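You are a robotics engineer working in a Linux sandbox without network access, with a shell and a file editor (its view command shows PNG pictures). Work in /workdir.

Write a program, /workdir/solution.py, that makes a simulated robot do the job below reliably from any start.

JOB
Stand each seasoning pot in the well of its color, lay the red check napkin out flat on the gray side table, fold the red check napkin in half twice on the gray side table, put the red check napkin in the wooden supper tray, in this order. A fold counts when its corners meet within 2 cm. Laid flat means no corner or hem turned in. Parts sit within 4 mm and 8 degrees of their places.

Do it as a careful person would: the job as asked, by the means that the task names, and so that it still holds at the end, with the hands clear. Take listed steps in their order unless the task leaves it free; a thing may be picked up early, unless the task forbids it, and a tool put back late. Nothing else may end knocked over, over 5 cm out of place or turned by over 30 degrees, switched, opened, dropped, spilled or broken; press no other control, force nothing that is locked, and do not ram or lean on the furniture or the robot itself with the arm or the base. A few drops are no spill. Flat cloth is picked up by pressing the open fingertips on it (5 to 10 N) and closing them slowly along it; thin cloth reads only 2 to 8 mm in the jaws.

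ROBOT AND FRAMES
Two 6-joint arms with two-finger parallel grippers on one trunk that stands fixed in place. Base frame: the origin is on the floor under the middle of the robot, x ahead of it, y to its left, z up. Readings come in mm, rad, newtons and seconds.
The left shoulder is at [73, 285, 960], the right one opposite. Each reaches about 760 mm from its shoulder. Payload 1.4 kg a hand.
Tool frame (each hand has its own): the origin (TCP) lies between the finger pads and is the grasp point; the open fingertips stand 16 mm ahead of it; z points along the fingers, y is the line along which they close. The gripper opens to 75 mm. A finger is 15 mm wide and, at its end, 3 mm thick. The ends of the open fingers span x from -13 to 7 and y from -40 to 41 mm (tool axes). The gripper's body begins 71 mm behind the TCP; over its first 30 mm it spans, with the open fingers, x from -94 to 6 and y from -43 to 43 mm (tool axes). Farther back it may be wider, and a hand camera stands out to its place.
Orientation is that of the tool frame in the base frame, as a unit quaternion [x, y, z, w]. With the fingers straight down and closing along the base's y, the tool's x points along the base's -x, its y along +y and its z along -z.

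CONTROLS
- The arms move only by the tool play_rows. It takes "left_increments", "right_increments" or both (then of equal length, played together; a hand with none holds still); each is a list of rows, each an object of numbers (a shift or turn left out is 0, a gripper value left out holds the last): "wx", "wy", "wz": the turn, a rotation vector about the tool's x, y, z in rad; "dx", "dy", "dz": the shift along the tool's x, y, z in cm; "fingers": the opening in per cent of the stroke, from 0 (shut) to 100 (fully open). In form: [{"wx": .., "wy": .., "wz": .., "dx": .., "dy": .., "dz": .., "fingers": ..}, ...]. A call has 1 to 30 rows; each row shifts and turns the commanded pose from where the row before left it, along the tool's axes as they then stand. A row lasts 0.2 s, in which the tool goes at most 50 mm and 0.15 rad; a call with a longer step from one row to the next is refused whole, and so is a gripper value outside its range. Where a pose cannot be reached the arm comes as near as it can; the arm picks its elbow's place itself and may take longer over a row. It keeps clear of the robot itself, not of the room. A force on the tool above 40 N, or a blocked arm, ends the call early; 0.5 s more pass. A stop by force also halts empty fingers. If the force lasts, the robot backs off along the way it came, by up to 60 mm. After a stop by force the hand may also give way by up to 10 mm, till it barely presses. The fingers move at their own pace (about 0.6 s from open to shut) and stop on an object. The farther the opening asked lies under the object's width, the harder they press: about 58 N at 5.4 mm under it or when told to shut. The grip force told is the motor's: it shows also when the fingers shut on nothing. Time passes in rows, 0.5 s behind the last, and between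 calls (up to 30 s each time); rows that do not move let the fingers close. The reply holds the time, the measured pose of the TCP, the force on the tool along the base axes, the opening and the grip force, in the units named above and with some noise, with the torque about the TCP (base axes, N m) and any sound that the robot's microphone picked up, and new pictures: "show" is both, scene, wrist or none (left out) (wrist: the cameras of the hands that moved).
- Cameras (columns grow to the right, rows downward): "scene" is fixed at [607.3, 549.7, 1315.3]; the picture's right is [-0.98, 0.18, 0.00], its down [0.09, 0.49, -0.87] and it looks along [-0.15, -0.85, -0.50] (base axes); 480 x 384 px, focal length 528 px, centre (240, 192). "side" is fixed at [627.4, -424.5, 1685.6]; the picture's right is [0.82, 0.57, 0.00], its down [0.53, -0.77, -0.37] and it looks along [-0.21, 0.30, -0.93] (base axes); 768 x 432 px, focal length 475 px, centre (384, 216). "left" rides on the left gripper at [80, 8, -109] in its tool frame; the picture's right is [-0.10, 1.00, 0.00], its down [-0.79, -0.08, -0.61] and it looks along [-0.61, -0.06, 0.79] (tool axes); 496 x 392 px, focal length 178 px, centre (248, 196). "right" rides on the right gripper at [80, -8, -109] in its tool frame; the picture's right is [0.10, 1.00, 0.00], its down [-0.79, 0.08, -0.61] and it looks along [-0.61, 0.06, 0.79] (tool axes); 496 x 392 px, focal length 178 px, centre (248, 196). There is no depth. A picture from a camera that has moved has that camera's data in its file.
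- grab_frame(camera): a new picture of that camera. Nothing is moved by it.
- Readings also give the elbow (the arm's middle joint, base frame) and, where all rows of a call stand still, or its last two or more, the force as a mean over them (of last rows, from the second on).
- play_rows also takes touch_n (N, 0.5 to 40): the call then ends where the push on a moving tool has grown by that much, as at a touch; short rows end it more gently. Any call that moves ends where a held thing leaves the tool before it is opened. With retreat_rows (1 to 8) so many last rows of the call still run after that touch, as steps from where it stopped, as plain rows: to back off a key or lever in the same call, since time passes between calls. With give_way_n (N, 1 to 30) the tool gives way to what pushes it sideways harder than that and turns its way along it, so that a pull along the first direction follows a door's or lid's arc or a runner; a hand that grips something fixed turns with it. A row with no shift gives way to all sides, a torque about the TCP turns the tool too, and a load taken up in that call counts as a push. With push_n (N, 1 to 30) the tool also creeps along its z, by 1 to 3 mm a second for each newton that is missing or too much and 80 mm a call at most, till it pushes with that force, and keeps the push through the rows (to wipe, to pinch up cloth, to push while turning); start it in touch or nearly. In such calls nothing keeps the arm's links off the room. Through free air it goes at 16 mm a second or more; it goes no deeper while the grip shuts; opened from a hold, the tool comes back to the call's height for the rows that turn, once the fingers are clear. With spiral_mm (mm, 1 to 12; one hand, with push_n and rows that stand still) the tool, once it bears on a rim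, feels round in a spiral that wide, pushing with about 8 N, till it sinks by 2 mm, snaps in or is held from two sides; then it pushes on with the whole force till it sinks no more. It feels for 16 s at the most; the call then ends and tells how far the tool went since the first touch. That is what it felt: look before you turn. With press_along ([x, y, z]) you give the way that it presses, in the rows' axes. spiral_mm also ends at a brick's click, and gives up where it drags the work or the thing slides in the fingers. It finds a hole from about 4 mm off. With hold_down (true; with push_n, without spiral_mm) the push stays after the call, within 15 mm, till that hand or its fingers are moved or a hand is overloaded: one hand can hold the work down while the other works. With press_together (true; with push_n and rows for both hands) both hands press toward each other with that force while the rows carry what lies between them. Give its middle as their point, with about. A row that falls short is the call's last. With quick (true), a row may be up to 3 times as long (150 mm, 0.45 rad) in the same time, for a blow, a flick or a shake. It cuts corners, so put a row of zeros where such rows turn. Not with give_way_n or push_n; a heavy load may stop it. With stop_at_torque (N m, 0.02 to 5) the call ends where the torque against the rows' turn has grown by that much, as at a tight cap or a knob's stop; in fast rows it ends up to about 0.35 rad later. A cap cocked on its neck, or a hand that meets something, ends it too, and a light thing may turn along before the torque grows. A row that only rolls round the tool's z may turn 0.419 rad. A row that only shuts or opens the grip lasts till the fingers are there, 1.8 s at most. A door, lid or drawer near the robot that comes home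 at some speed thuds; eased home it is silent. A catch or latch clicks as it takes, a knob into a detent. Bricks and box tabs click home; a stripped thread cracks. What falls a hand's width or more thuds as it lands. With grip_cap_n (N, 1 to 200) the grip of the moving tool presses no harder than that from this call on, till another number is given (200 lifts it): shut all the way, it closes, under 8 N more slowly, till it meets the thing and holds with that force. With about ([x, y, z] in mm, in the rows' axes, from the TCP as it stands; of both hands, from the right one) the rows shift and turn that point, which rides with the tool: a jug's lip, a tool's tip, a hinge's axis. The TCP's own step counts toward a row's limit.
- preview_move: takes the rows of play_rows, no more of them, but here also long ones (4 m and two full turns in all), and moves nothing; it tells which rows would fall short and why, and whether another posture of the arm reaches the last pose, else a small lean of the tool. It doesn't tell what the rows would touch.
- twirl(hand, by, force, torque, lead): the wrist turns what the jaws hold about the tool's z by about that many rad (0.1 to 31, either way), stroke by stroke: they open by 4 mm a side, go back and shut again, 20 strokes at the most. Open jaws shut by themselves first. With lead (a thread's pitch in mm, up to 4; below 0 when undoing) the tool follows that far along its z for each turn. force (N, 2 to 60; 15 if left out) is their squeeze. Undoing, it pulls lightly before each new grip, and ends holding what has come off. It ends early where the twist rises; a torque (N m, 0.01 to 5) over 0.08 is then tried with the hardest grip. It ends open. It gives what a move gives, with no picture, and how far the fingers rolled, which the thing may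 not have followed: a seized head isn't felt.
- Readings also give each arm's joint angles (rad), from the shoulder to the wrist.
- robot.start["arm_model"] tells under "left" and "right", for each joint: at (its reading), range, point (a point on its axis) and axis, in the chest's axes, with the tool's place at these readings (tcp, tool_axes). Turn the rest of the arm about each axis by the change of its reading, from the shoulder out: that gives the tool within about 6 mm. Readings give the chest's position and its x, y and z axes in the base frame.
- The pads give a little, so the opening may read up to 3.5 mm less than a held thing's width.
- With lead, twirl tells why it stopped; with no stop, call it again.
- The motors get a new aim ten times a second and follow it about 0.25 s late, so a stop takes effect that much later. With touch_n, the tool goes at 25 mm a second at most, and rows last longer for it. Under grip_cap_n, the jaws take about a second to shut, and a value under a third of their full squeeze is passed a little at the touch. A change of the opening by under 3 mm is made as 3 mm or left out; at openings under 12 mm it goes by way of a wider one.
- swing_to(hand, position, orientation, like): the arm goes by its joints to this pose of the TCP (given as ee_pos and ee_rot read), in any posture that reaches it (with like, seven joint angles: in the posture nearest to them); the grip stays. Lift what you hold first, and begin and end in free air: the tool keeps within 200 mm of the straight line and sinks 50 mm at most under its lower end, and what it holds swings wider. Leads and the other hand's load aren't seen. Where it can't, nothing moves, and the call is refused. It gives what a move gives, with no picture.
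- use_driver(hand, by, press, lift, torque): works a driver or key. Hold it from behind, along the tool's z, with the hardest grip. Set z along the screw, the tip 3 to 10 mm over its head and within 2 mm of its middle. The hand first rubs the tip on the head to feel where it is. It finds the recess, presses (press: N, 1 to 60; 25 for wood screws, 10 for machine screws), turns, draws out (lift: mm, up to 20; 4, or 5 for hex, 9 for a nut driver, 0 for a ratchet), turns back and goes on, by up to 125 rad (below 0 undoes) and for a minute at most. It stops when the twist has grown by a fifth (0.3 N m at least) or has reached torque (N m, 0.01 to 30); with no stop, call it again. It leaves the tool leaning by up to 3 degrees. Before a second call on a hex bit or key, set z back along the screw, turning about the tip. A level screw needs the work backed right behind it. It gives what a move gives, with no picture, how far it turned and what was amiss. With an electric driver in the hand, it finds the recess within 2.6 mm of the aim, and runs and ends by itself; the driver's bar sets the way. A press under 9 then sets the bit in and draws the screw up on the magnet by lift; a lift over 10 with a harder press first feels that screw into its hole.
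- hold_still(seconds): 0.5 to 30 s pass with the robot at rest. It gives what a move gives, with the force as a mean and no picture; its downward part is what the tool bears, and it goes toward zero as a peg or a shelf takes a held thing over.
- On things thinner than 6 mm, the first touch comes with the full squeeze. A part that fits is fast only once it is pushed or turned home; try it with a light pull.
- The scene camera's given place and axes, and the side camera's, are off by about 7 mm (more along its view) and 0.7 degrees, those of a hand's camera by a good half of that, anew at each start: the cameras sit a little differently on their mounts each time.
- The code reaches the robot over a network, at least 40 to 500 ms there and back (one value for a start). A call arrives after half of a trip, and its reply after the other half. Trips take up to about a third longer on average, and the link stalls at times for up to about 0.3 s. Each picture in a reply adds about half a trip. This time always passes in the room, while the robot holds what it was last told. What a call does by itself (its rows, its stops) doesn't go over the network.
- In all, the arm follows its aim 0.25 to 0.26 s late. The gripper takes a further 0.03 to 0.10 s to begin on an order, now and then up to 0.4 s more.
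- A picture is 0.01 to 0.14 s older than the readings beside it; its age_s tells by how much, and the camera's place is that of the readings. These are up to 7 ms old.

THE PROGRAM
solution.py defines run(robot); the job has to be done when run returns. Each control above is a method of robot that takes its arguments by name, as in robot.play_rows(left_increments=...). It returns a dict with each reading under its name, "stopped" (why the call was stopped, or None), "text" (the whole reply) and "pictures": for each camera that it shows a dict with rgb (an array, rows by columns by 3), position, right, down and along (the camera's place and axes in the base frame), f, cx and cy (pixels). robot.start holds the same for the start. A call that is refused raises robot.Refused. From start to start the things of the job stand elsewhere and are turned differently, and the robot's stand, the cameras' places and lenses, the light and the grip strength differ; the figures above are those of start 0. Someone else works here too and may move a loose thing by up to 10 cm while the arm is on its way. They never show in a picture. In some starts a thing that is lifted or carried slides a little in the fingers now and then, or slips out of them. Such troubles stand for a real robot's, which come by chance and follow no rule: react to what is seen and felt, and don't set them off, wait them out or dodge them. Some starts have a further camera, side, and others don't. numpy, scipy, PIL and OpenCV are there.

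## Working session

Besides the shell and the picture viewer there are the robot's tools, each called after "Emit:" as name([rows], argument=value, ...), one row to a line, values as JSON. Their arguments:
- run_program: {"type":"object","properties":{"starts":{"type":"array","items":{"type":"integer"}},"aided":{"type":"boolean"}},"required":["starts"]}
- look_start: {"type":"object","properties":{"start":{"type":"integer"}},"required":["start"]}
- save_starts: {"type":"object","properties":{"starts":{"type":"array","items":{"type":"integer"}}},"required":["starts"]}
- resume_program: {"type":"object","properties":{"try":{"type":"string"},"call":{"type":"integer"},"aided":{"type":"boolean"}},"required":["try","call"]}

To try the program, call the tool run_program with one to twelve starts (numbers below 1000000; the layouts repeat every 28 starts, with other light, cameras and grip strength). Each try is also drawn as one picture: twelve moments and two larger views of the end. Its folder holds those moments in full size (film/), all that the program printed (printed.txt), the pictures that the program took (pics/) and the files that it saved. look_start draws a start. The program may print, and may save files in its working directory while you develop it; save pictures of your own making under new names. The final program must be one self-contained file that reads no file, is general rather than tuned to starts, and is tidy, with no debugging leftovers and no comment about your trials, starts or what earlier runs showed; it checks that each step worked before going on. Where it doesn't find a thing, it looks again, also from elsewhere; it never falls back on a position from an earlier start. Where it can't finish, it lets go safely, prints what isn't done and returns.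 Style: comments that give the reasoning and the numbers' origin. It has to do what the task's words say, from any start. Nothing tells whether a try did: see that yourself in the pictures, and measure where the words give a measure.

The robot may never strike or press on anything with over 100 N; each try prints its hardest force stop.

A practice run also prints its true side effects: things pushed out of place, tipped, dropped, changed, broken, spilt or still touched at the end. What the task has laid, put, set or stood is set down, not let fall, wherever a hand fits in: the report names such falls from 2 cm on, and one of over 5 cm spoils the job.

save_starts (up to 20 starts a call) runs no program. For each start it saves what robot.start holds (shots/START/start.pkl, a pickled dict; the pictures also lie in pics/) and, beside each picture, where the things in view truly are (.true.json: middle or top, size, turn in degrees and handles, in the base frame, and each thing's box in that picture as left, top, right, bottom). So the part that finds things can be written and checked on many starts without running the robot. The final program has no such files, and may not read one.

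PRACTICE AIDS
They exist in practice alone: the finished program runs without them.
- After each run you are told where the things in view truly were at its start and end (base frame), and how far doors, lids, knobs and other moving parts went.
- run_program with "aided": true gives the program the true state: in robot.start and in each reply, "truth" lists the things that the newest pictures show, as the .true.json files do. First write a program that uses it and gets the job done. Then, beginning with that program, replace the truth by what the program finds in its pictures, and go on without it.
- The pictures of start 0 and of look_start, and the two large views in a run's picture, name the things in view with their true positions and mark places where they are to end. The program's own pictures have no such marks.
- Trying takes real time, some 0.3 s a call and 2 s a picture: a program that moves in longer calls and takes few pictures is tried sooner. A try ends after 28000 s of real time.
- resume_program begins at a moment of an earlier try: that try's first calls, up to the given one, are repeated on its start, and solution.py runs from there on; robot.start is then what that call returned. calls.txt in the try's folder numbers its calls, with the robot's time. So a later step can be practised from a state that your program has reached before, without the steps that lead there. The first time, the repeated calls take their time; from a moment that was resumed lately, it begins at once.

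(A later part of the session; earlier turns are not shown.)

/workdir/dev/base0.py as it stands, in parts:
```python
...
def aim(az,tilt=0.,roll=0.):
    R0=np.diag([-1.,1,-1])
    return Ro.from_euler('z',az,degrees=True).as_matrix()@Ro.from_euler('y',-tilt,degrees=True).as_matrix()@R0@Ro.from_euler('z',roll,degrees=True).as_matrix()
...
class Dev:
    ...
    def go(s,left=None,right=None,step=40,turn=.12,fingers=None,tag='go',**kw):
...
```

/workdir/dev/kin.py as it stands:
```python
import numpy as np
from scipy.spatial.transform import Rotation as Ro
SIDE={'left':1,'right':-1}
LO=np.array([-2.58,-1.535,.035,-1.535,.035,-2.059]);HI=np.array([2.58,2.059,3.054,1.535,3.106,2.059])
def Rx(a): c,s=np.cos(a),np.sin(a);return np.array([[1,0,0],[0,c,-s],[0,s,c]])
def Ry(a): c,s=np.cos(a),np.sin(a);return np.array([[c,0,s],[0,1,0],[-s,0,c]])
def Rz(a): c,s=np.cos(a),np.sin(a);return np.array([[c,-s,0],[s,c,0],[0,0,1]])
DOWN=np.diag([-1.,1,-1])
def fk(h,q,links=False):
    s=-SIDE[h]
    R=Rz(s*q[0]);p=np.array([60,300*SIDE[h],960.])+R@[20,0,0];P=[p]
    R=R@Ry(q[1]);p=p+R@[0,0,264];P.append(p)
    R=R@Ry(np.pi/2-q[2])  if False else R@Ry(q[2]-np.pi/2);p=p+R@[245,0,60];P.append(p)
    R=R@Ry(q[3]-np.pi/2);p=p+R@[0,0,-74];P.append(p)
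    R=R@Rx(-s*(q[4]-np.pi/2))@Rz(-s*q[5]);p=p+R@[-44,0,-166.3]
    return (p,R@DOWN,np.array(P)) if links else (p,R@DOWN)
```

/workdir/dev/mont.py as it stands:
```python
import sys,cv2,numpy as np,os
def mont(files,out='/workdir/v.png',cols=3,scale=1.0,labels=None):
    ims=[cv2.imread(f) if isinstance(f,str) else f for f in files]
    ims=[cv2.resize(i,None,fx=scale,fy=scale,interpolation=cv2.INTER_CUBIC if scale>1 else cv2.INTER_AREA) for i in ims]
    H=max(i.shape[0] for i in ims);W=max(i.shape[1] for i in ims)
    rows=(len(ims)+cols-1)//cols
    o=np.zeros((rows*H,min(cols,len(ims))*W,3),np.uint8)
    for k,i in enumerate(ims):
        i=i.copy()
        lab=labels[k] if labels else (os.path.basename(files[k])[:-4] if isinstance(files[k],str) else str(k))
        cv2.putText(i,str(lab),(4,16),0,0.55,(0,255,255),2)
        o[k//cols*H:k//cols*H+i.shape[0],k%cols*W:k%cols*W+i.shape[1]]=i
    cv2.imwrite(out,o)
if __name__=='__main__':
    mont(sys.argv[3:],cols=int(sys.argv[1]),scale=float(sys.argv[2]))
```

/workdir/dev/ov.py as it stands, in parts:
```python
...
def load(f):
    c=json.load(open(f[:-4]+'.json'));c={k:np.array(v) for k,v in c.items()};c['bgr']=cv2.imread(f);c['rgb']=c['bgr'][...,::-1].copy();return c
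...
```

```bash
cd /workdir && cat >> dev/kin.py <<'E'
def ik(h,p,R):
    s=-SIDE[h];M=R@DOWN
    w=np.asarray(p,float)-M@[-44,0,-166.3]-[60,300*SIDE[h],960.]
    az=np.arctan2(w[1],w[0]);N=Rz(-az)@M
    phi=np.arctan2(N[0,2],N[2,2]);a=-np.arcsin(np.clip(N[1,2],-1,1));b=np.arctan2(N[1,0],N[1,1])
    r=np.hypot(w[0],w[1])-20+74*np.sin(phi);z=w[2]+74*np.cos(phi)
    L1,L2=264,np.hypot(245,60);d=np.hypot(r,z)
    if d>=L1+L2 or d<20: return None
    q1=np.arctan2(r,z)-np.arccos((L1**2+d*d-L2**2)/(2*L1*d))
    q2=np.arccos((d*d-L1**2-L2**2)/(2*L1*L2))+np.arctan2(60,245)
    return np.array([s*az,q1,q2,phi-q1-q2+np.pi,np.pi/2-s*a,-s*b])
def margin(h,p,R):
    q=ik(h,p,R)
    if q is None: return -1
    return min((q-LO).min(),(HI-q).min(),q[2]-.45)
E
cat > dev/t.py <<'E'
import pickle,sys;sys.path.insert(0,'/workdir/dev')
from kin import *
from base0 import aim
for h in SIDE:
    for q in (np.array([.3,.5,1.2,1.,1.2,.6]),np.array([-.3,.9,.6,.2,1.9,-1.6])):
        print(ik(h,*fk(h,q))-q)
for z in (756,800,850,900,950,1000,1050,1100,1150,1200):
    out=[]
    for t in (-30,-15,0,15,30,40,50,60,75,90):
        ok=[r for r in range(100,800,5) if margin('right',[60+r,-300,z],aim(0,t))>.02]
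        out.append(f'{t}:{ok[0]}-{ok[-1]}' if ok else f'{t}:--')
    print(z,'  '.join(out))
E
python3 dev/t.py
```

```text
[-0.  0.  0. -0.  0. -0.]
[-0. -0. -0.  0.  0.  0.]
[-0.  0.  0. -0.  0. -0.]
[-0. -0. -0.  0.  0.  0.]
756 -30:100-355  -15:100-425  0:100-485  15:125-550  30:190-610  40:235-650  50:265-685  60:325-715  75:465-740  90:590-745
800 -30:100-335  -15:100-415  0:100-480  15:100-545  30:160-610  40:215-650  50:265-685  60:300-715  75:430-750  90:570-755
850 -30:100-305  -15:100-395  0:100-470  15:100-530  30:100-600  40:115-640  50:225-680  60:285-715  75:345-750  90:535-765
900 -30:100-255  -15:100-355  0:100-450  15:100-515  30:100-585  40:100-630  50:140-670  60:185-705  75:320-750  90:475-770
950 -30:100-145  -15:100-295  0:100-410  15:100-495  30:100-565  40:100-610  50:105-655  60:160-695  75:220-740  90:345-770
1000 -30:--  -15:--  0:105-345  15:100-465  30:100-535  40:100-585  50:100-635  60:125-675  75:195-730  90:295-765
1050 -30:--  -15:--  0:--  15:130-405  30:100-500  40:100-550  50:100-605  60:125-650  75:155-715  90:220-755
1100 -30:--  -15:--  0:--  15:--  30:130-455  40:100-510  50:100-565  60:125-620  75:150-690  90:185-735
1150 -30:--  -15:--  0:--  15:--  30:230-355  40:140-455  50:100-520  60:125-580  75:150-660  90:170-715
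1200 -30:--  -15:--  0:--  15:--  30:--  40:245-355  50:140-455  60:125-525  75:150-620  90:170-685
```

```bash
cd /workdir && cat dev/base0.py dev/kin.py > solution.py; cat >> solution.py <<'E'
def run(robot):
    d=Dev(robot)
    T={t['name']+('_top' if 'top' in t else ''):t for t in robot.start['truth']}
    tx,ty,_=T['wooden supper tray']['centre']
    rng=np.random.default_rng(int(robot.start['pictures']['scene']['position'][0]))
    log=[]
    def shot(h,p,R):
        r=d.go(**{h:(p,R)})
        r=robot.play_rows(**{h+'_increments':[{}]},show='wrist');d.r=r
        log.append(dict(h=h,q=r[h+'_joint angles'],p=r[h+'_ee_pos'],rot=r[h+'_ee_rot'],F=r[h+'_ft_force'],pic=r['pictures'][h]))
    d.go(left=([250,300,1000],aim(0)))
    n=0
    while n<16:
        p=np.array([tx+rng.uniform(-200,20),ty+rng.uniform(0,300),rng.uniform(860,1000)])
        R=aim(rng.uniform(-50,30),rng.uniform(-10,35))@Rx(rng.uniform(-.2,.2))
        if margin('right',p,R)<.1: continue
        cam=p+R@[80,0,-109];al=R@[-.61,0,.79];v=np.array([tx-100,ty,750])-cam
        if cam[2]<870 or al@v/np.linalg.norm(v)<.75 or (R@[-.79,0,-.61])@v>0: continue
        shot('right',p,R);n+=1
    d.go(right=([280,ty,1020],aim(0,10)))
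    d.go(right=([220,max(ty,-380)-20,1020],aim(0,10)))
    n=0
    while n<12:
        p=np.array([tx+rng.uniform(-200,0),ty+rng.uniform(240,400),rng.uniform(870,1000)])
        R=aim(rng.uniform(-90,-10),rng.uniform(0,40))@Rx(rng.uniform(-.2,.2))
        if margin('left',p,R)<.1: continue
        cam=p+R@[80,0,-109];al=R@[-.61,0,.79];v=np.array([tx-100,ty,750])-cam
        if cam[2]<870 or al@v/np.linalg.norm(v)<.7 or (R@[-.79,0,-.61])@v>30: continue
        shot('left',p,R);n+=1
    pickle.dump(dict(log=log,tray=(tx,ty),truth=robot.start['truth']),open('cal.pkl','wb'))
E
```

```text
(no output)
```

Emit:
run_program(starts=[1,4,7,9], aided=true)

```text
start 1: the program ran to its end; ended at 81 s after 59 calls; force stops 0; side effects: none; picture: runs/005_start1/film.png
truly, at the start (base frame, mm): white seasoning pot middle [321.0, -299.0, 768.0], turned 87.0 degrees; black seasoning pot middle [359.0, -157.0, 768.0], turned 9.0 degrees; red seasoning pot middle [346.0, -380.0, 768.0], turned -90.0 degrees; green seasoning pot middle [331.0, -216.0, 768.0], turned -114.0 degrees; red check napkin middle [485.0, -67.0, 758.0], its own corners [[423.0, -73.0, 745.0], [472.0, -153.0, 741.0], [546.0, -97.0, 741.0], [483.0, 70.0, 741.0]], 24% lying open; gray side table top [485.0, 115.0, 740.0], turned -90.0 degrees; wooden supper tray top [557.0, -330.0, 745.0], turned -90.0 degrees; wooden supper tray middle [530.0, -330.0, 752.0], turned -90.0 degrees; piston ring middle [420.0, 220.0, 744.0], turned -90.0 degrees; roll of ground lamb middle [510.0, 217.0, 777.0], turned -90.0 degrees; small ceramic coaster middle [510.0, 217.0, 743.0], turned 0.0 degrees; piston middle [425.0, 305.0, 757.0], turned -90.0 degrees; hand wheel middle [347.0,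 335.0, 747.0], turned -90.0 degrees; stuffer barrel middle [510.0, 299.0, 782.0], turned -90.0 degrees
truly, at the end (base frame, mm): white seasoning pot middle [321.0, -299.0, 768.0], turned 87.0 degrees; black seasoning pot middle [359.0, -157.0, 768.0], turned 9.0 degrees; red seasoning pot middle [346.0, -380.0, 768.0], turned -90.0 degrees; green seasoning pot middle [331.0, -216.0, 768.0], turned -114.0 degrees; red check napkin middle [485.0, -67.0, 758.0], its own corners [[423.0, -73.0, 745.0], [472.0, -153.0, 741.0], [546.0, -97.0, 741.0], [483.0, 70.0, 741.0]], 24% lying open; gray side table top [485.0, 115.0, 740.0], turned -90.0 degrees; wooden supper tray top [557.0, -330.0, 745.0], turned -90.0 degrees; piston ring middle [420.0, 220.0, 744.0], turned -90.0 degrees; roll of ground lamb middle [510.0, 217.0, 777.0], turned -90.0 degrees; wooden supper tray middle [530.0, -330.0, 752.0], turned -90.0 degrees; small ceramic coaster middle [510.0, 217.0, 743.0], turned 0.0 degrees; stuffer barrel middle [510.0, 299.0, 782.0], turned -90.0 degrees; piston middle [425.0, 305.0, 757.0], turned -90.0 degrees; hand wheel middle [347.0, 335.0, 747.0], turned -90.0 degrees
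go t=2.2 real=1 | l [250.8, 300.5, 999.8] F=[1.9, -1.0, 0.1] w=75.0 g=0.0 
go t=3.8 real=2 | r [427.1, -314.3, 956.7] F=[-4.5, 1.4, -1.8] w=75.0 g=0.0 
go t=6.8 real=4 | r [397.0, -291.2, 921.8] F=[2.2, 0.3, 0.7] w=75.0 g=0.0 
go t=9.1 real=6 | r [352.4, -250.7, 929.5] F=[2.3, 0.4, 0.7] w=75.0 g=0.1 
go t=11.9 real=8 | r [359.5, -200.0, 937.3] F=[-3.3, -0.6, -1.9] w=75.0 g=0.1 
go t=14.2 real=10 | r [397.2, -196.6, 890.9] F=[-4.2, -1.8, -0.2] w=75.0 g=0.0 
go t=16.8 real=11 | r [447.2, -205.9, 949.4] F=[0.4, -0.1, -1.0] w=75.0 g=0.0 
go t=19.4 real=13 | r [422.9, -35.8, 913.2] F=[3.8, 3.5, 1.1] w=75.0 g=0.0 
go t=22.3 real=16 | r [500.2, -278.4, 871.5] F=[-6.4, 0.9, -0.3] w=75.0 g=0.0 
go t=25.5 real=18 | r [401.3, -231.8, 918.2] F=[3.3, 0.7, 1.2] w=75.0 g=0.1 
go t=29.2 real=21 | r [442.9, -209.1, 872.3] F=[-4.8, -1.0, -0.8] w=75.0 g=0.0 
go t=33.0 real=23 | r [483.7, -140.6, 919.8] F=[2.8, 1.3, -0.3] w=75.0 g=0.0 
go t=35.4 real=25 | r [417.3, -175.3, 957.3] F=[3.1, 0.8, -0.2] w=75.0 g=0.1 
go t=38.3 real=28 | r [380.8, -297.4, 986.9] F=[2.8, 1.3, 0.8] w=75.0 g=0.0 
go t=40.7 real=30 | r [344.5, -167.8, 941.7] F=[-3.3, -1.7, -0.5] w=75.0 g=0.1 
go t=43.3 real=31 | r [459.2, -219.6, 869.8] F=[-4.5, -1.6, -0.3] w=75.0 g=0.1 
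go t=45.9 real=33 | r [334.3, -300.2, 912.9] F=[2.7, 1.0, 1.0] w=75.0 g=0.1 
go t=49.1 real=35 | r [279.2, -330.6, 1022.3] F=[-0.8, -0.2, -2.0] w=75.0 g=0.0 
go t=50.2 real=36 | r [219.1, -349.5, 1018.3] F=[1.5, -0.2, 1.6] w=75.0 g=0.0 
go t=52.6 real=37 | l [394.2, 26.8, 908.3] F=[-2.2, 2.3, -1.0] w=75.0 g=0.0 
go t=54.8 real=39 | l [439.6, 65.5, 943.7] F=[-2.5, 3.4, -0.9] w=75.0 g=0.1 
go t=56.7 real=41 | l [376.6, 48.7, 959.1] F=[3.7, -2.9, 0.6] w=75.0 g=0.1 
go t=59.7 real=43 | l [521.7, 11.7, 881.3] F=[-5.4, 2.3, -0.5] w=75.0 g=0.2 
go t=61.8 real=45 | l [498.7, -6.0, 981.1] F=[-4.6, 2.6, -1.5] w=75.0 g=0.0 
go t=64.2 real=47 | l [466.6, 13.6, 902.9] F=[-4.2, 2.6, -1.3] w=75.0 g=0.1 
go t=67.1 real=49 | l [371.3, 50.4, 935.6] F=[2.2, -1.3, 0.1] w=75.0 g=0.0 
go t=69.5 real=51 | l [406.7, -28.8, 922.1] F=[-2.7, 4.4, -1.2] w=75.0 g=0.0 
go t=72.7 real=53 | l [398.4, -22.0, 940.3] F=[-3.0, 2.7, -1.6] w=75.0 g=0.0 
go t=74.8 real=55 | l [396.7, 54.5, 918.9] F=[3.0, -2.7, -0.6] w=75.0 g=0.1 
go t=77.6 real=57 | l [458.1, 66.1, 885.5] F=[-4.8, 2.2, -1.2] w=75.0 g=0.1 
go t=80.1 real=59 | l [386.5, -67.9, 925.4] F=[-2.9, 5.6, -1.2] w=75.0 g=0.0

start 4: the program ran to its end; ended at 93 s after 59 calls; force stops 0; side effects: none; picture: runs/005_start4/film.png
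truly, at the start (base frame, mm): white seasoning pot middle [375.0, -416.0, 768.0], turned -114.0 degrees; black seasoning pot middle [424.0, -107.0, 768.0], turned 159.0 degrees; red seasoning pot middle [358.0, -482.0, 768.0], turned -145.0 degrees; green seasoning pot middle [377.0, -335.0, 768.0], turned -61.0 degrees; red check napkin middle [566.0, -34.0, 759.0], its own corners [[525.0, -70.0, 744.0], [604.0, -113.0, 741.0], [628.0, -66.0, 745.0], [497.0, 96.0, 746.0]], 22% lying open; gray side table top [535.0, 65.0, 740.0], turned -90.0 degrees; wooden supper tray top [607.0, -380.0, 745.0], turned -90.0 degrees; piston ring middle [470.0, 170.0, 744.0], turned -90.0 degrees; wooden supper tray middle [580.0, -380.0, 752.0], turned -90.0 degrees; hand wheel middle [397.0, 285.0, 747.0], turned -90.0 degrees; roll of ground lamb middle [560.0, 167.0, 777.0], turned -90.0 degrees; piston middle [475.0, 255.0, 757.0], turned -90.0 degrees; small ceramic coaster middle [560.0, 167.0, 743.0], turned 0.0 degrees; stuffer barrel middle [560.0, 249.0, 782.0], turned -90.0 degrees
truly, at the end (base frame, mm): white seasoning pot middle [375.0, -416.0, 768.0], turned -114.0 degrees; black seasoning pot middle [424.0, -107.0, 768.0], turned 159.0 degrees; red seasoning pot middle [358.0, -482.0, 768.0], turned -145.0 degrees; green seasoning pot middle [377.0, -335.0, 768.0], turned -61.0 degrees; red check napkin middle [566.0, -34.0, 759.0], its own corners [[525.0, -70.0, 744.0], [604.0, -113.0, 741.0], [628.0, -66.0, 745.0], [497.0, 96.0, 746.0]], 22% lying open; gray side table top [535.0, 65.0, 740.0], turned -90.0 degrees; wooden supper tray top [607.0, -380.0, 745.0], turned -90.0 degrees; piston ring middle [470.0, 170.0, 744.0], turned -90.0 degrees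; roll of ground lamb middle [560.0, 167.0, 777.0], turned -90.0 degrees; small ceramic coaster middle [560.0, 167.0, 743.0], turned 0.0 degrees; piston middle [475.0, 255.0, 757.0], turned -90.0 degrees; stuffer barrel middle [560.0, 249.0, 782.0], turned -90.0 degrees; hand wheel middle [397.0, 285.0, 747.0], turned -90.0 degrees; wooden supper tray middle [580.0, -380.0, 752.0], turned -90.0 degrees; stuffer base middle [523.0, 385.0, 820.0], turned -90.0 degrees; stuffing nozzle middle [400.0, 382.0, 750.0], turned 0.0 degrees
go t=2.3 real=2 | l [249.0, 300.4, 999.7] F=[0.1, -0.1, -2.7] w=75.0 g=0.1 
go t=4.2 real=4 | r [445.1, -247.9, 903.6] F=[-4.2, -1.1, -0.5] w=75.0 g=0.1 
go t=6.8 real=6 | r [474.8, -295.0, 979.8] F=[0.6, -0.4, -1.0] w=75.0 g=0.1 
go t=10.1 real=9 | r [406.2, -258.5, 915.3] F=[-0.7, 0.0, 1.3] w=75.0 g=0.0 
go t=13.9 real=13 | r [506.4, -304.9, 934.5] F=[-2.8, -0.8, -2.0] w=75.0 g=0.0 
go t=16.7 real=15 | r [498.7, -181.9, 928.9] F=[-6.1, -2.0, -2.0] w=75.0 g=0.1 
go t=19.7 real=19 | r [471.2, -352.4, 914.1] F=[5.1, -1.0, -0.2] w=75.0 g=0.1 
go t=23.1 real=23 | r [442.4, -117.9, 903.4] F=[-2.4, -2.2, -1.4] w=75.0 g=0.1 
go t=26.1 real=27 | r [455.5, -295.1, 960.5] F=[-5.1, -0.7, -1.3] w=75.0 g=0.1 
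go t=28.8 real=30 | r [418.3, -212.3, 942.3] F=[3.9, 1.3, 1.3] w=75.0 g=0.0 
go t=32.6 real=33 | r [486.1, -284.0, 928.4] F=[-0.3, 1.5, -0.4] w=75.0 g=0.1 
go t=35.4 real=35 | r [393.1, -216.2, 868.8] F=[1.9, 0.1, 0.8] w=75.0 g=0.1 
go t=38.8 real=37 | r [436.5, -369.5, 942.5] F=[2.9, -0.3, 0.5] w=75.0 g=0.0 
go t=42.6 real=40 | r [451.6, -281.7, 896.5] F=[-1.9, -0.8, -0.4] w=75.0 g=0.1 
go t=45.7 real=42 | r [452.4, -272.5, 925.0] F=[-0.1, -0.2, 0.0] w=75.0 g=0.0 
go t=48.7 real=44 | r [394.0, -184.0, 902.9] F=[1.5, 0.6, 0.3] w=75.0 g=0.1 
go t=51.7 real=47 | r [421.9, -315.0, 988.5] F=[-3.0, -0.2, -1.1] w=75.0 g=0.1 
go t=55.1 real=49 | r [279.7, -380.4, 1021.3] F=[2.0, 0.0, 1.5] w=75.0 g=0.1 
go t=56.4 real=50 | r [220.8, -401.5, 1019.2] F=[1.7, -0.8, 1.1] w=75.0 g=0.2 
go t=59.4 real=52 | l [393.0, -105.6, 934.1] F=[-2.8, 5.3, -1.5] w=75.0 g=0.1 
go t=62.4 real=54 | l [442.5, -110.5, 904.0] F=[4.5, -4.0, 0.5] w=75.0 g=0.1 
go t=65.3 real=56 | l [477.6, -14.1, 993.2] F=[-3.7, 2.4, -2.4] w=75.0 g=0.1 
go t=67.8 real=58 | l [406.7, 3.8, 965.3] F=[3.3, -3.5, 0.7] w=75.0 g=0.2 
go t=71.4 real=61 | l [467.2, -58.9, 871.9] F=[-5.1, 2.7, -0.4] w=75.0 g=0.1 
go t=74.1 real=63 | l [464.1, -14.1, 948.6] F=[4.1, -2.7, 0.8] w=75.0 g=0.1 
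go t=77.5 real=65 | l [426.1, -9.1, 968.8] F=[-3.4, 2.0, -2.0] w=75.0 g=0.1 
go t=80.3 real=67 | l [402.2, 4.7, 976.2] F=[3.7, -2.6, 0.7] w=75.0 g=0.1 
go t=83.0 real=69 | l [474.0, -9.6, 896.2] F=[-2.8, 2.1, 0.3] w=75.0 g=0.1 
go t=85.4 real=71 | l [524.5, 3.5, 933.6] F=[-6.1, 2.3, -0.6] w=75.0 g=0.1 
go t=88.2 real=73 | l [404.5, -27.8, 943.0] F=[2.9, -2.9, 0.8] w=75.0 g=0.1 
go t=91.6 real=75 | l [451.1, -20.7, 902.3] F=[-6.1, 4.7, -2.2] w=75.0 g=0.0

start 7: the program ran to its end; ended at 84 s after 59 calls; force stops 0; side effects: none; picture: runs/005_start7/film.png
truly, at the start (base frame, mm): white seasoning pot middle [454.0, -269.0, 768.0], turned -70.0 degrees; black seasoning pot middle [349.0, -370.0, 768.0], turned -85.0 degrees; red seasoning pot middle [324.0, -436.0, 768.0], turned -49.0 degrees; green seasoning pot middle [292.0, -379.0, 768.0], turned 1.0 degrees; red check napkin middle [510.0, -151.0, 763.0], its own corners [[446.0, -130.0, 741.0], [469.0, -227.0, 741.0], [569.0, -169.0, 741.0], [537.0, -32.0, 741.0]], 22% lying open; gray side table top [485.0, 15.0, 740.0], turned -90.0 degrees; wooden supper tray top [557.0, -430.0, 745.0], turned -90.0 degrees; piston ring middle [420.0, 120.0, 744.0], turned -90.0 degrees; roll of ground lamb middle [510.0, 117.0, 777.0], turned -90.0 degrees; wooden supper tray middle [530.0, -430.0, 752.0], turned -90.0 degrees; hand wheel middle [347.0, 235.0, 747.0], turned -90.0 degrees; piston middle [425.0, 205.0, 757.0], turned -90.0 degrees; small ceramic coaster middle [510.0, 117.0, 743.0], turned 0.0 degrees; stuffer barrel middle [510.0, 199.0, 782.0], turned -90.0 degrees; stuffing nozzle middle [350.0, 332.0, 750.0], turned 0.0 degrees; stuffer base middle [473.0, 335.0,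 820.0], turned -90.0 degrees
truly, at the end (base frame, mm): white seasoning pot middle [454.0, -269.0, 768.0], turned -70.0 degrees; black seasoning pot middle [349.0, -370.0, 768.0], turned -85.0 degrees; red seasoning pot middle [324.0, -436.0, 768.0], turned -49.0 degrees; green seasoning pot middle [292.0, -379.0, 768.0], turned 1.0 degrees; red check napkin middle [510.0, -151.0, 763.0], its own corners [[446.0, -130.0, 741.0], [469.0, -227.0, 741.0], [569.0, -169.0, 741.0], [537.0, -32.0, 741.0]], 22% lying open; gray side table top [485.0, 15.0, 740.0], turned -90.0 degrees; wooden supper tray top [557.0, -430.0, 745.0], turned -90.0 degrees; piston ring middle [420.0, 120.0, 744.0], turned -90.0 degrees; roll of ground lamb middle [510.0, 117.0, 777.0], turned -90.0 degrees; small ceramic coaster middle [510.0, 117.0, 743.0], turned 0.0 degrees; wooden supper tray middle [530.0, -430.0, 752.0], turned -90.0 degrees; piston middle [425.0, 205.0, 757.0], turned -90.0 degrees; stuffer barrel middle [510.0, 199.0, 782.0], turned -90.0 degrees; hand wheel middle [347.0, 235.0, 747.0], turned -90.0 degrees
go t=2.2 real=2 | l [249.4, 302.5, 996.8] F=[0.5, 0.2, 0.4] w=75.0 g=0.0 
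go t=4.1 real=4 | r [475.2, -272.8, 907.6] F=[2.7, -1.1, 1.5] w=75.0 g=0.2 
go t=6.8 real=8 | r [365.1, -360.5, 996.5] F=[2.5, 0.2, 1.6] w=75.0 g=0.1 
go t=9.4 real=11 | r [337.7, -314.7, 949.0] F=[1.3, -0.7, 0.7] w=75.0 g=0.1 
go t=12.3 real=15 | r [438.7, -337.0, 942.2] F=[-0.5, 0.1, -0.5] w=75.0 g=0.2 
go t=15.3 real=18 | r [398.6, -422.3, 963.0] F=[2.2, -2.1, 0.2] w=75.0 g=0.1 
go t=18.2 real=22 | r [428.3, -225.8, 889.9] F=[-3.9, -1.1, 0.0] w=75.0 g=0.0 
go t=20.8 real=25 | r [396.1, -273.2, 984.8] F=[-0.3, 0.1, -1.7] w=75.0 g=0.1 
go t=23.1 real=28 | r [379.6, -364.3, 965.3] F=[2.4, -0.3, 0.5] w=75.0 g=0.1 
go t=26.7 real=32 | r [334.7, -333.9, 980.6] F=[-2.7, 0.8, -1.5] w=75.0 g=0.0 
go t=29.3 real=34 | r [385.2, -259.5, 932.6] F=[-1.0, 0.0, 1.8] w=75.0 g=0.1 
go t=32.2 real=37 | r [458.8, -344.0, 877.2] F=[3.9, -1.0, 1.1] w=75.0 g=0.1 
go t=35.0 real=39 | r [451.5, -181.1, 874.3] F=[-0.9, -0.9, -0.4] w=75.0 g=0.1 
go t=38.1 real=41 | r [331.1, -421.7, 899.5] F=[-0.1, 0.5, -0.9] w=75.0 g=0.1 
go t=41.5 real=44 | r [447.2, -140.3, 954.6] F=[-2.5, -2.6, -1.5] w=75.0 g=0.1 
go t=44.3 real=46 | r [443.6, -262.9, 917.2] F=[4.4, 1.4, 0.9] w=75.0 g=0.2 
go t=47.1 real=48 | r [351.1, -335.7, 965.7] F=[-0.2, 1.4, -0.9] w=75.0 g=0.1 
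go t=49.6 real=50 | r [282.1, -430.7, 1020.7] F=[0.1, -0.3, -2.3] w=75.0 g=0.0 
go t=50.8 real=51 | r [218.0, -402.9, 1021.2] F=[1.1, -0.7, 1.1] w=75.0 g=0.1 
go t=54.1 real=54 | l [375.8, -67.8, 929.5] F=[-2.7, 2.6, -0.9] w=75.0 g=0.1 
go t=57.0 real=57 | l [364.5, -33.7, 976.9] F=[-0.8, 1.8, -1.2] w=75.0 g=0.1 
go t=59.6 real=59 | l [412.0, -43.2, 881.2] F=[-1.9, 1.3, 0.9] w=75.0 g=0.1 
go t=62.0 real=60 | l [410.5, -125.7, 903.7] F=[2.7, -4.6, 0.9] w=75.0 g=0.1 
go t=64.7 real=62 | l [471.8, -122.1, 892.2] F=[-6.8, 6.3, -1.6] w=75.0 g=0.1 
go t=67.1 real=64 | l [407.5, -74.0, 889.4] F=[2.1, -2.6, -0.2] w=75.0 g=0.1 
go t=69.5 real=66 | l [429.5, -56.9, 925.1] F=[-5.2, 4.9, -1.0] w=75.0 g=0.0 
go t=72.3 real=68 | l [387.6, -169.6, 969.7] F=[-2.6, 5.9, -1.7] w=75.0 g=0.1 
go t=74.8 real=69 | l [346.9, -42.4, 963.4] F=[1.9, -3.3, 2.1] w=75.0 g=0.0 
go t=77.2 real=71 | l [358.8, -85.2, 970.7] F=[-1.9, 2.2, -0.3] w=75.0 g=0.1 
go t=79.3 real=72 | l [398.4, -43.6, 942.0] F=[-0.4, 0.6, 0.2] w=75.0 g=0.0 
go t=83.1 real=74 | l [357.9, -119.7, 986.6] F=[3.0, -4.5, 1.7] w=75.0 g=0.0

start 9: the program ran to its end; ended at 79 s after 59 calls; force stops 0; side effects: none; picture: runs/005_start9/film.png
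truly, at the start (base frame, mm): white seasoning pot middle [346.0, -505.0, 768.0], turned 146.0 degrees; black seasoning pot middle [380.0, -275.0, 768.0], turned -149.0 degrees; red seasoning pot middle [338.0, -586.0, 768.0], turned 33.0 degrees; green seasoning pot middle [322.0, -404.0, 768.0], turned 15.0 degrees; red check napkin middle [538.0, -178.0, 759.0], its own corners [[482.0, -189.0, 741.0], [546.0, -257.0, 742.0], [597.0, -215.0, 755.0], [525.0, -35.0, 741.0]], 24% lying open; gray side table top [485.0, -35.0, 740.0], turned -90.0 degrees; wooden supper tray top [557.0, -480.0, 745.0], turned -90.0 degrees; piston ring middle [420.0, 70.0, 744.0], turned -90.0 degrees; hand wheel middle [347.0, 185.0, 747.0], turned -90.0 degrees; roll of ground lamb middle [510.0, 67.0, 777.0], turned -90.0 degrees; piston middle [425.0, 155.0, 757.0], turned -90.0 degrees; small ceramic coaster middle [510.0, 67.0, 743.0], turned 0.0 degrees; stuffer barrel middle [510.0, 149.0, 782.0], turned -90.0 degrees; wooden supper tray middle [530.0, -480.0, 752.0], turned -90.0 degrees; stuffing nozzle middle [350.0, 282.0, 750.0], turned 0.0 degrees
truly, at the end (base frame, mm): white seasoning pot middle [346.0, -505.0, 768.0], turned 146.0 degrees; black seasoning pot middle [308.0, -225.0, 768.0], turned -127.0 degrees; red seasoning pot middle [338.0, -586.0, 768.0], turned 33.0 degrees; green seasoning pot middle [322.0, -404.0, 768.0], turned 15.0 degrees; red check napkin middle [538.0, -178.0, 759.0], its own corners [[482.0, -189.0, 741.0], [546.0, -257.0, 742.0], [597.0, -215.0, 755.0], [525.0, -35.0, 741.0]], 24% lying open; gray side table top [485.0, -35.0, 740.0], turned -90.0 degrees; wooden supper tray top [557.0, -480.0, 745.0], turned -90.0 degrees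; piston ring middle [420.0, 70.0, 744.0], turned -90.0 degrees; roll of ground lamb middle [510.0, 67.0, 777.0], turned -90.0 degrees; small ceramic coaster middle [510.0, 67.0, 743.0], turned 0.0 degrees; piston middle [425.0, 155.0, 757.0], turned -90.0 degrees; hand wheel middle [347.0, 185.0, 747.0], turned -90.0 degrees; stuffer barrel middle [510.0, 149.0, 782.0], turned -90.0 degrees; wooden supper tray middle [530.0, -480.0, 752.0], turned -90.0 degrees; stuffing nozzle middle [350.0, 282.0, 750.0], turned 0.0 degrees; stuffer base middle [473.0, 285.0, 820.0], turned -90.0 degrees
go t=2.4 real=1 | l [250.5, 298.7, 997.9] F=[0.9, -0.8, -0.3] w=75.0 g=0.1 
go t=4.3 real=2 | r [391.0, -360.2, 880.7] F=[0.6, -0.7, 1.4] w=75.0 g=0.1 
go t=7.0 real=4 | r [353.5, -435.3, 941.0] F=[1.8, -0.3, 1.4] w=75.0 g=0.1 
go t=9.6 real=6 | r [383.6, -467.0, 950.2] F=[1.8, -1.8, 1.8] w=75.0 g=0.0 
go t=12.5 real=9 | r [412.1, -422.1, 950.4] F=[2.5, -0.9, 0.8] w=75.0 g=0.1 
go t=15.7 real=13 | r [467.0, -353.2, 896.1] F=[-3.8, 0.8, -1.4] w=75.0 g=0.0 
go t=18.9 real=18 | r [422.5, -211.4, 891.4] F=[2.4, 0.5, -0.3] w=75.0 g=0.0 
go t=21.9 real=21 | r [413.6, -360.0, 931.8] F=[-4.2, 0.6, -1.2] w=75.0 g=0.0 
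go t=25.5 real=24 | r [442.4, -306.4, 861.1] F=[2.8, 0.0, 0.7] w=75.0 g=0.1 
go t=28.2 real=26 | r [473.6, -340.4, 905.1] F=[1.2, 0.8, 1.1] w=75.0 g=0.2 
go t=30.4 real=29 | r [380.6, -284.5, 862.4] F=[3.6, 0.4, -1.7] w=75.0 g=0.0 
go t=32.9 real=31 | r [412.8, -219.0, 991.8] F=[-5.0, -2.6, -1.5] w=75.0 g=0.1 
go t=35.3 real=34 | r [449.6, -351.5, 967.2] F=[3.6, 0.0, 1.0] w=75.0 g=0.0 
go t=37.7 real=36 | r [411.4, -415.0, 910.8] F=[-4.8, 1.0, -0.4] w=75.0 g=0.0 
go t=40.5 real=38 | r [392.6, -182.7, 960.2] F=[-3.9, -1.4, -1.4] w=75.0 g=0.0 
go t=42.5 real=41 | r [406.2, -241.7, 976.9] F=[-0.2, -0.4, -1.3] w=75.0 g=0.1 
go t=45.3 real=44 | r [392.6, -438.6, 877.4] F=[0.8, 0.0, 1.5] w=75.0 g=0.1 
go t=47.9 real=48 | r [281.2, -480.3, 1018.6] F=[-0.5, 0.2, -1.4] w=75.0 g=0.0 
go t=49.2 real=49 | r [220.7, -400.1, 1020.9] F=[0.1, -0.8, 1.2] w=75.0 g=0.1 
go t=52.1 real=51 | l [341.6, -107.0, 982.7] F=[-3.2, 3.0, -1.6] w=75.0 g=0.1 
go t=54.3 real=53 | l [341.5, -128.3, 878.5] F=[1.7, -2.2, 0.2] w=75.0 g=0.1 
go t=56.5 real=54 | l [349.1, -157.4, 928.7] F=[-2.7, 4.0, -1.3] w=75.0 g=0.1 
go t=59.2 real=56 | l [433.0, -91.6, 941.2] F=[4.3, -4.0, 1.4] w=75.0 g=0.1 
go t=61.4 real=59 | l [360.6, -170.7, 925.0] F=[-2.4, 3.7, -1.1] w=75.0 g=0.0 
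go t=63.6 real=61 | l [400.3, -145.9, 899.3] F=[-4.2, 5.0, -1.2] w=75.0 g=0.0 
go t=66.8 real=63 | l [368.5, -148.4, 949.0] F=[2.3, -5.0, -0.2] w=75.0 g=0.1 
go t=68.9 real=65 | l [363.5, -115.1, 913.6] F=[2.1, -4.0, 0.5] w=75.0 g=0.1 
go t=71.0 real=67 | l [332.6, -85.0, 928.0] F=[-1.6, 4.1, -1.3] w=75.0 g=0.0 
go t=73.3 real=69 | l [352.3, -106.3, 945.4] F=[-2.3, 3.4, -2.3] w=75.0 g=0.0 
go t=75.5 real=70 | l [348.1, -144.9, 916.9] F=[3.6, -4.4, 0.7] w=75.0 g=0.1 
go t=78.3 real=72 | l [340.3, -84.2, 908.9] F=[-0.7, 0.2, 0.6] w=75.0 g=0.2
```

```bash
cd /workdir; ls -la --time-style=full-iso runs/*/printed.txt runs/*/*.pkl; tail -3 runs/*start9/printed.txt
```

```text
-rw-r--r-- 1 agent agent     9735 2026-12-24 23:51:45.990403677 +0000 runs/003_start0/printed.txt
-rw-r--r-- 1 agent agent     2475 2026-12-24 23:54:48.194410336 +0000 runs/004_start10/printed.txt
-rw-r--r-- 1 agent agent 16350115 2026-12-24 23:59:09.818419898 +0000 runs/005_start1/cal.pkl
-rw-r--r-- 1 agent agent     2407 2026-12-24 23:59:08.832680787 +0000 runs/005_start1/printed.txt
-rw-r--r-- 1 agent agent 16350115 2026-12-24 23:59:25.734420480 +0000 runs/005_start4/cal.pkl
-rw-r--r-- 1 agent agent     2415 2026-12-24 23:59:24.729600550 +0000 runs/005_start4/printed.txt
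-rw-r--r-- 1 agent agent 16350406 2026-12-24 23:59:25.438420469 +0000 runs/005_start7/cal.pkl
-rw-r--r-- 1 agent agent     2419 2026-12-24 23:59:24.541105141 +0000 runs/005_start7/printed.txt
-rw-r--r-- 1 agent agent 16350262 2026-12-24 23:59:24.190420423 +0000 runs/005_start9/cal.pkl
-rw-r--r-- 1 agent agent     2421 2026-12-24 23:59:23.349972352 +0000 runs/005_start9/printed.txt
go t=73.3 real=69 | l [352.3, -106.3, 945.4] F=[-2.3, 3.4, -2.3] w=75.0 g=0.0 
go t=75.5 real=70 | l [348.1, -144.9, 916.9] F=[3.6, -4.4, 0.7] w=75.0 g=0.1 
go t=78.3 real=72 | l [340.3, -84.2, 908.9] F=[-0.7, 0.2, 0.6] w=75.0 g=0.2 
```

```bash
cd /workdir; cat > dev/t.py <<'E'
import pickle,sys;sys.path.insert(0,'/workdir/dev')
from ov import *
ims=[]
for s,k in ((1,7),(4,10),(7,10),(9,15),(1,19),(4,20),(7,20),(9,21)):
    D=pickle.load(open(f'runs/005_start{s}/cal.pkl','rb'))
    im=D['log'][k]['pic']['rgb'][...,::-1].copy();ims.append(im)
mont(ims,cols=4)
c=load('runs/003_start0/pics/037_right.png')
cv2.imwrite('v2.png',cv2.resize(c['bgr'][:230,100:400],None,fx=5,fy=5,interpolation=cv2.INTER_CUBIC))
E
python3 dev/t.py
```

```text
(no output)
```

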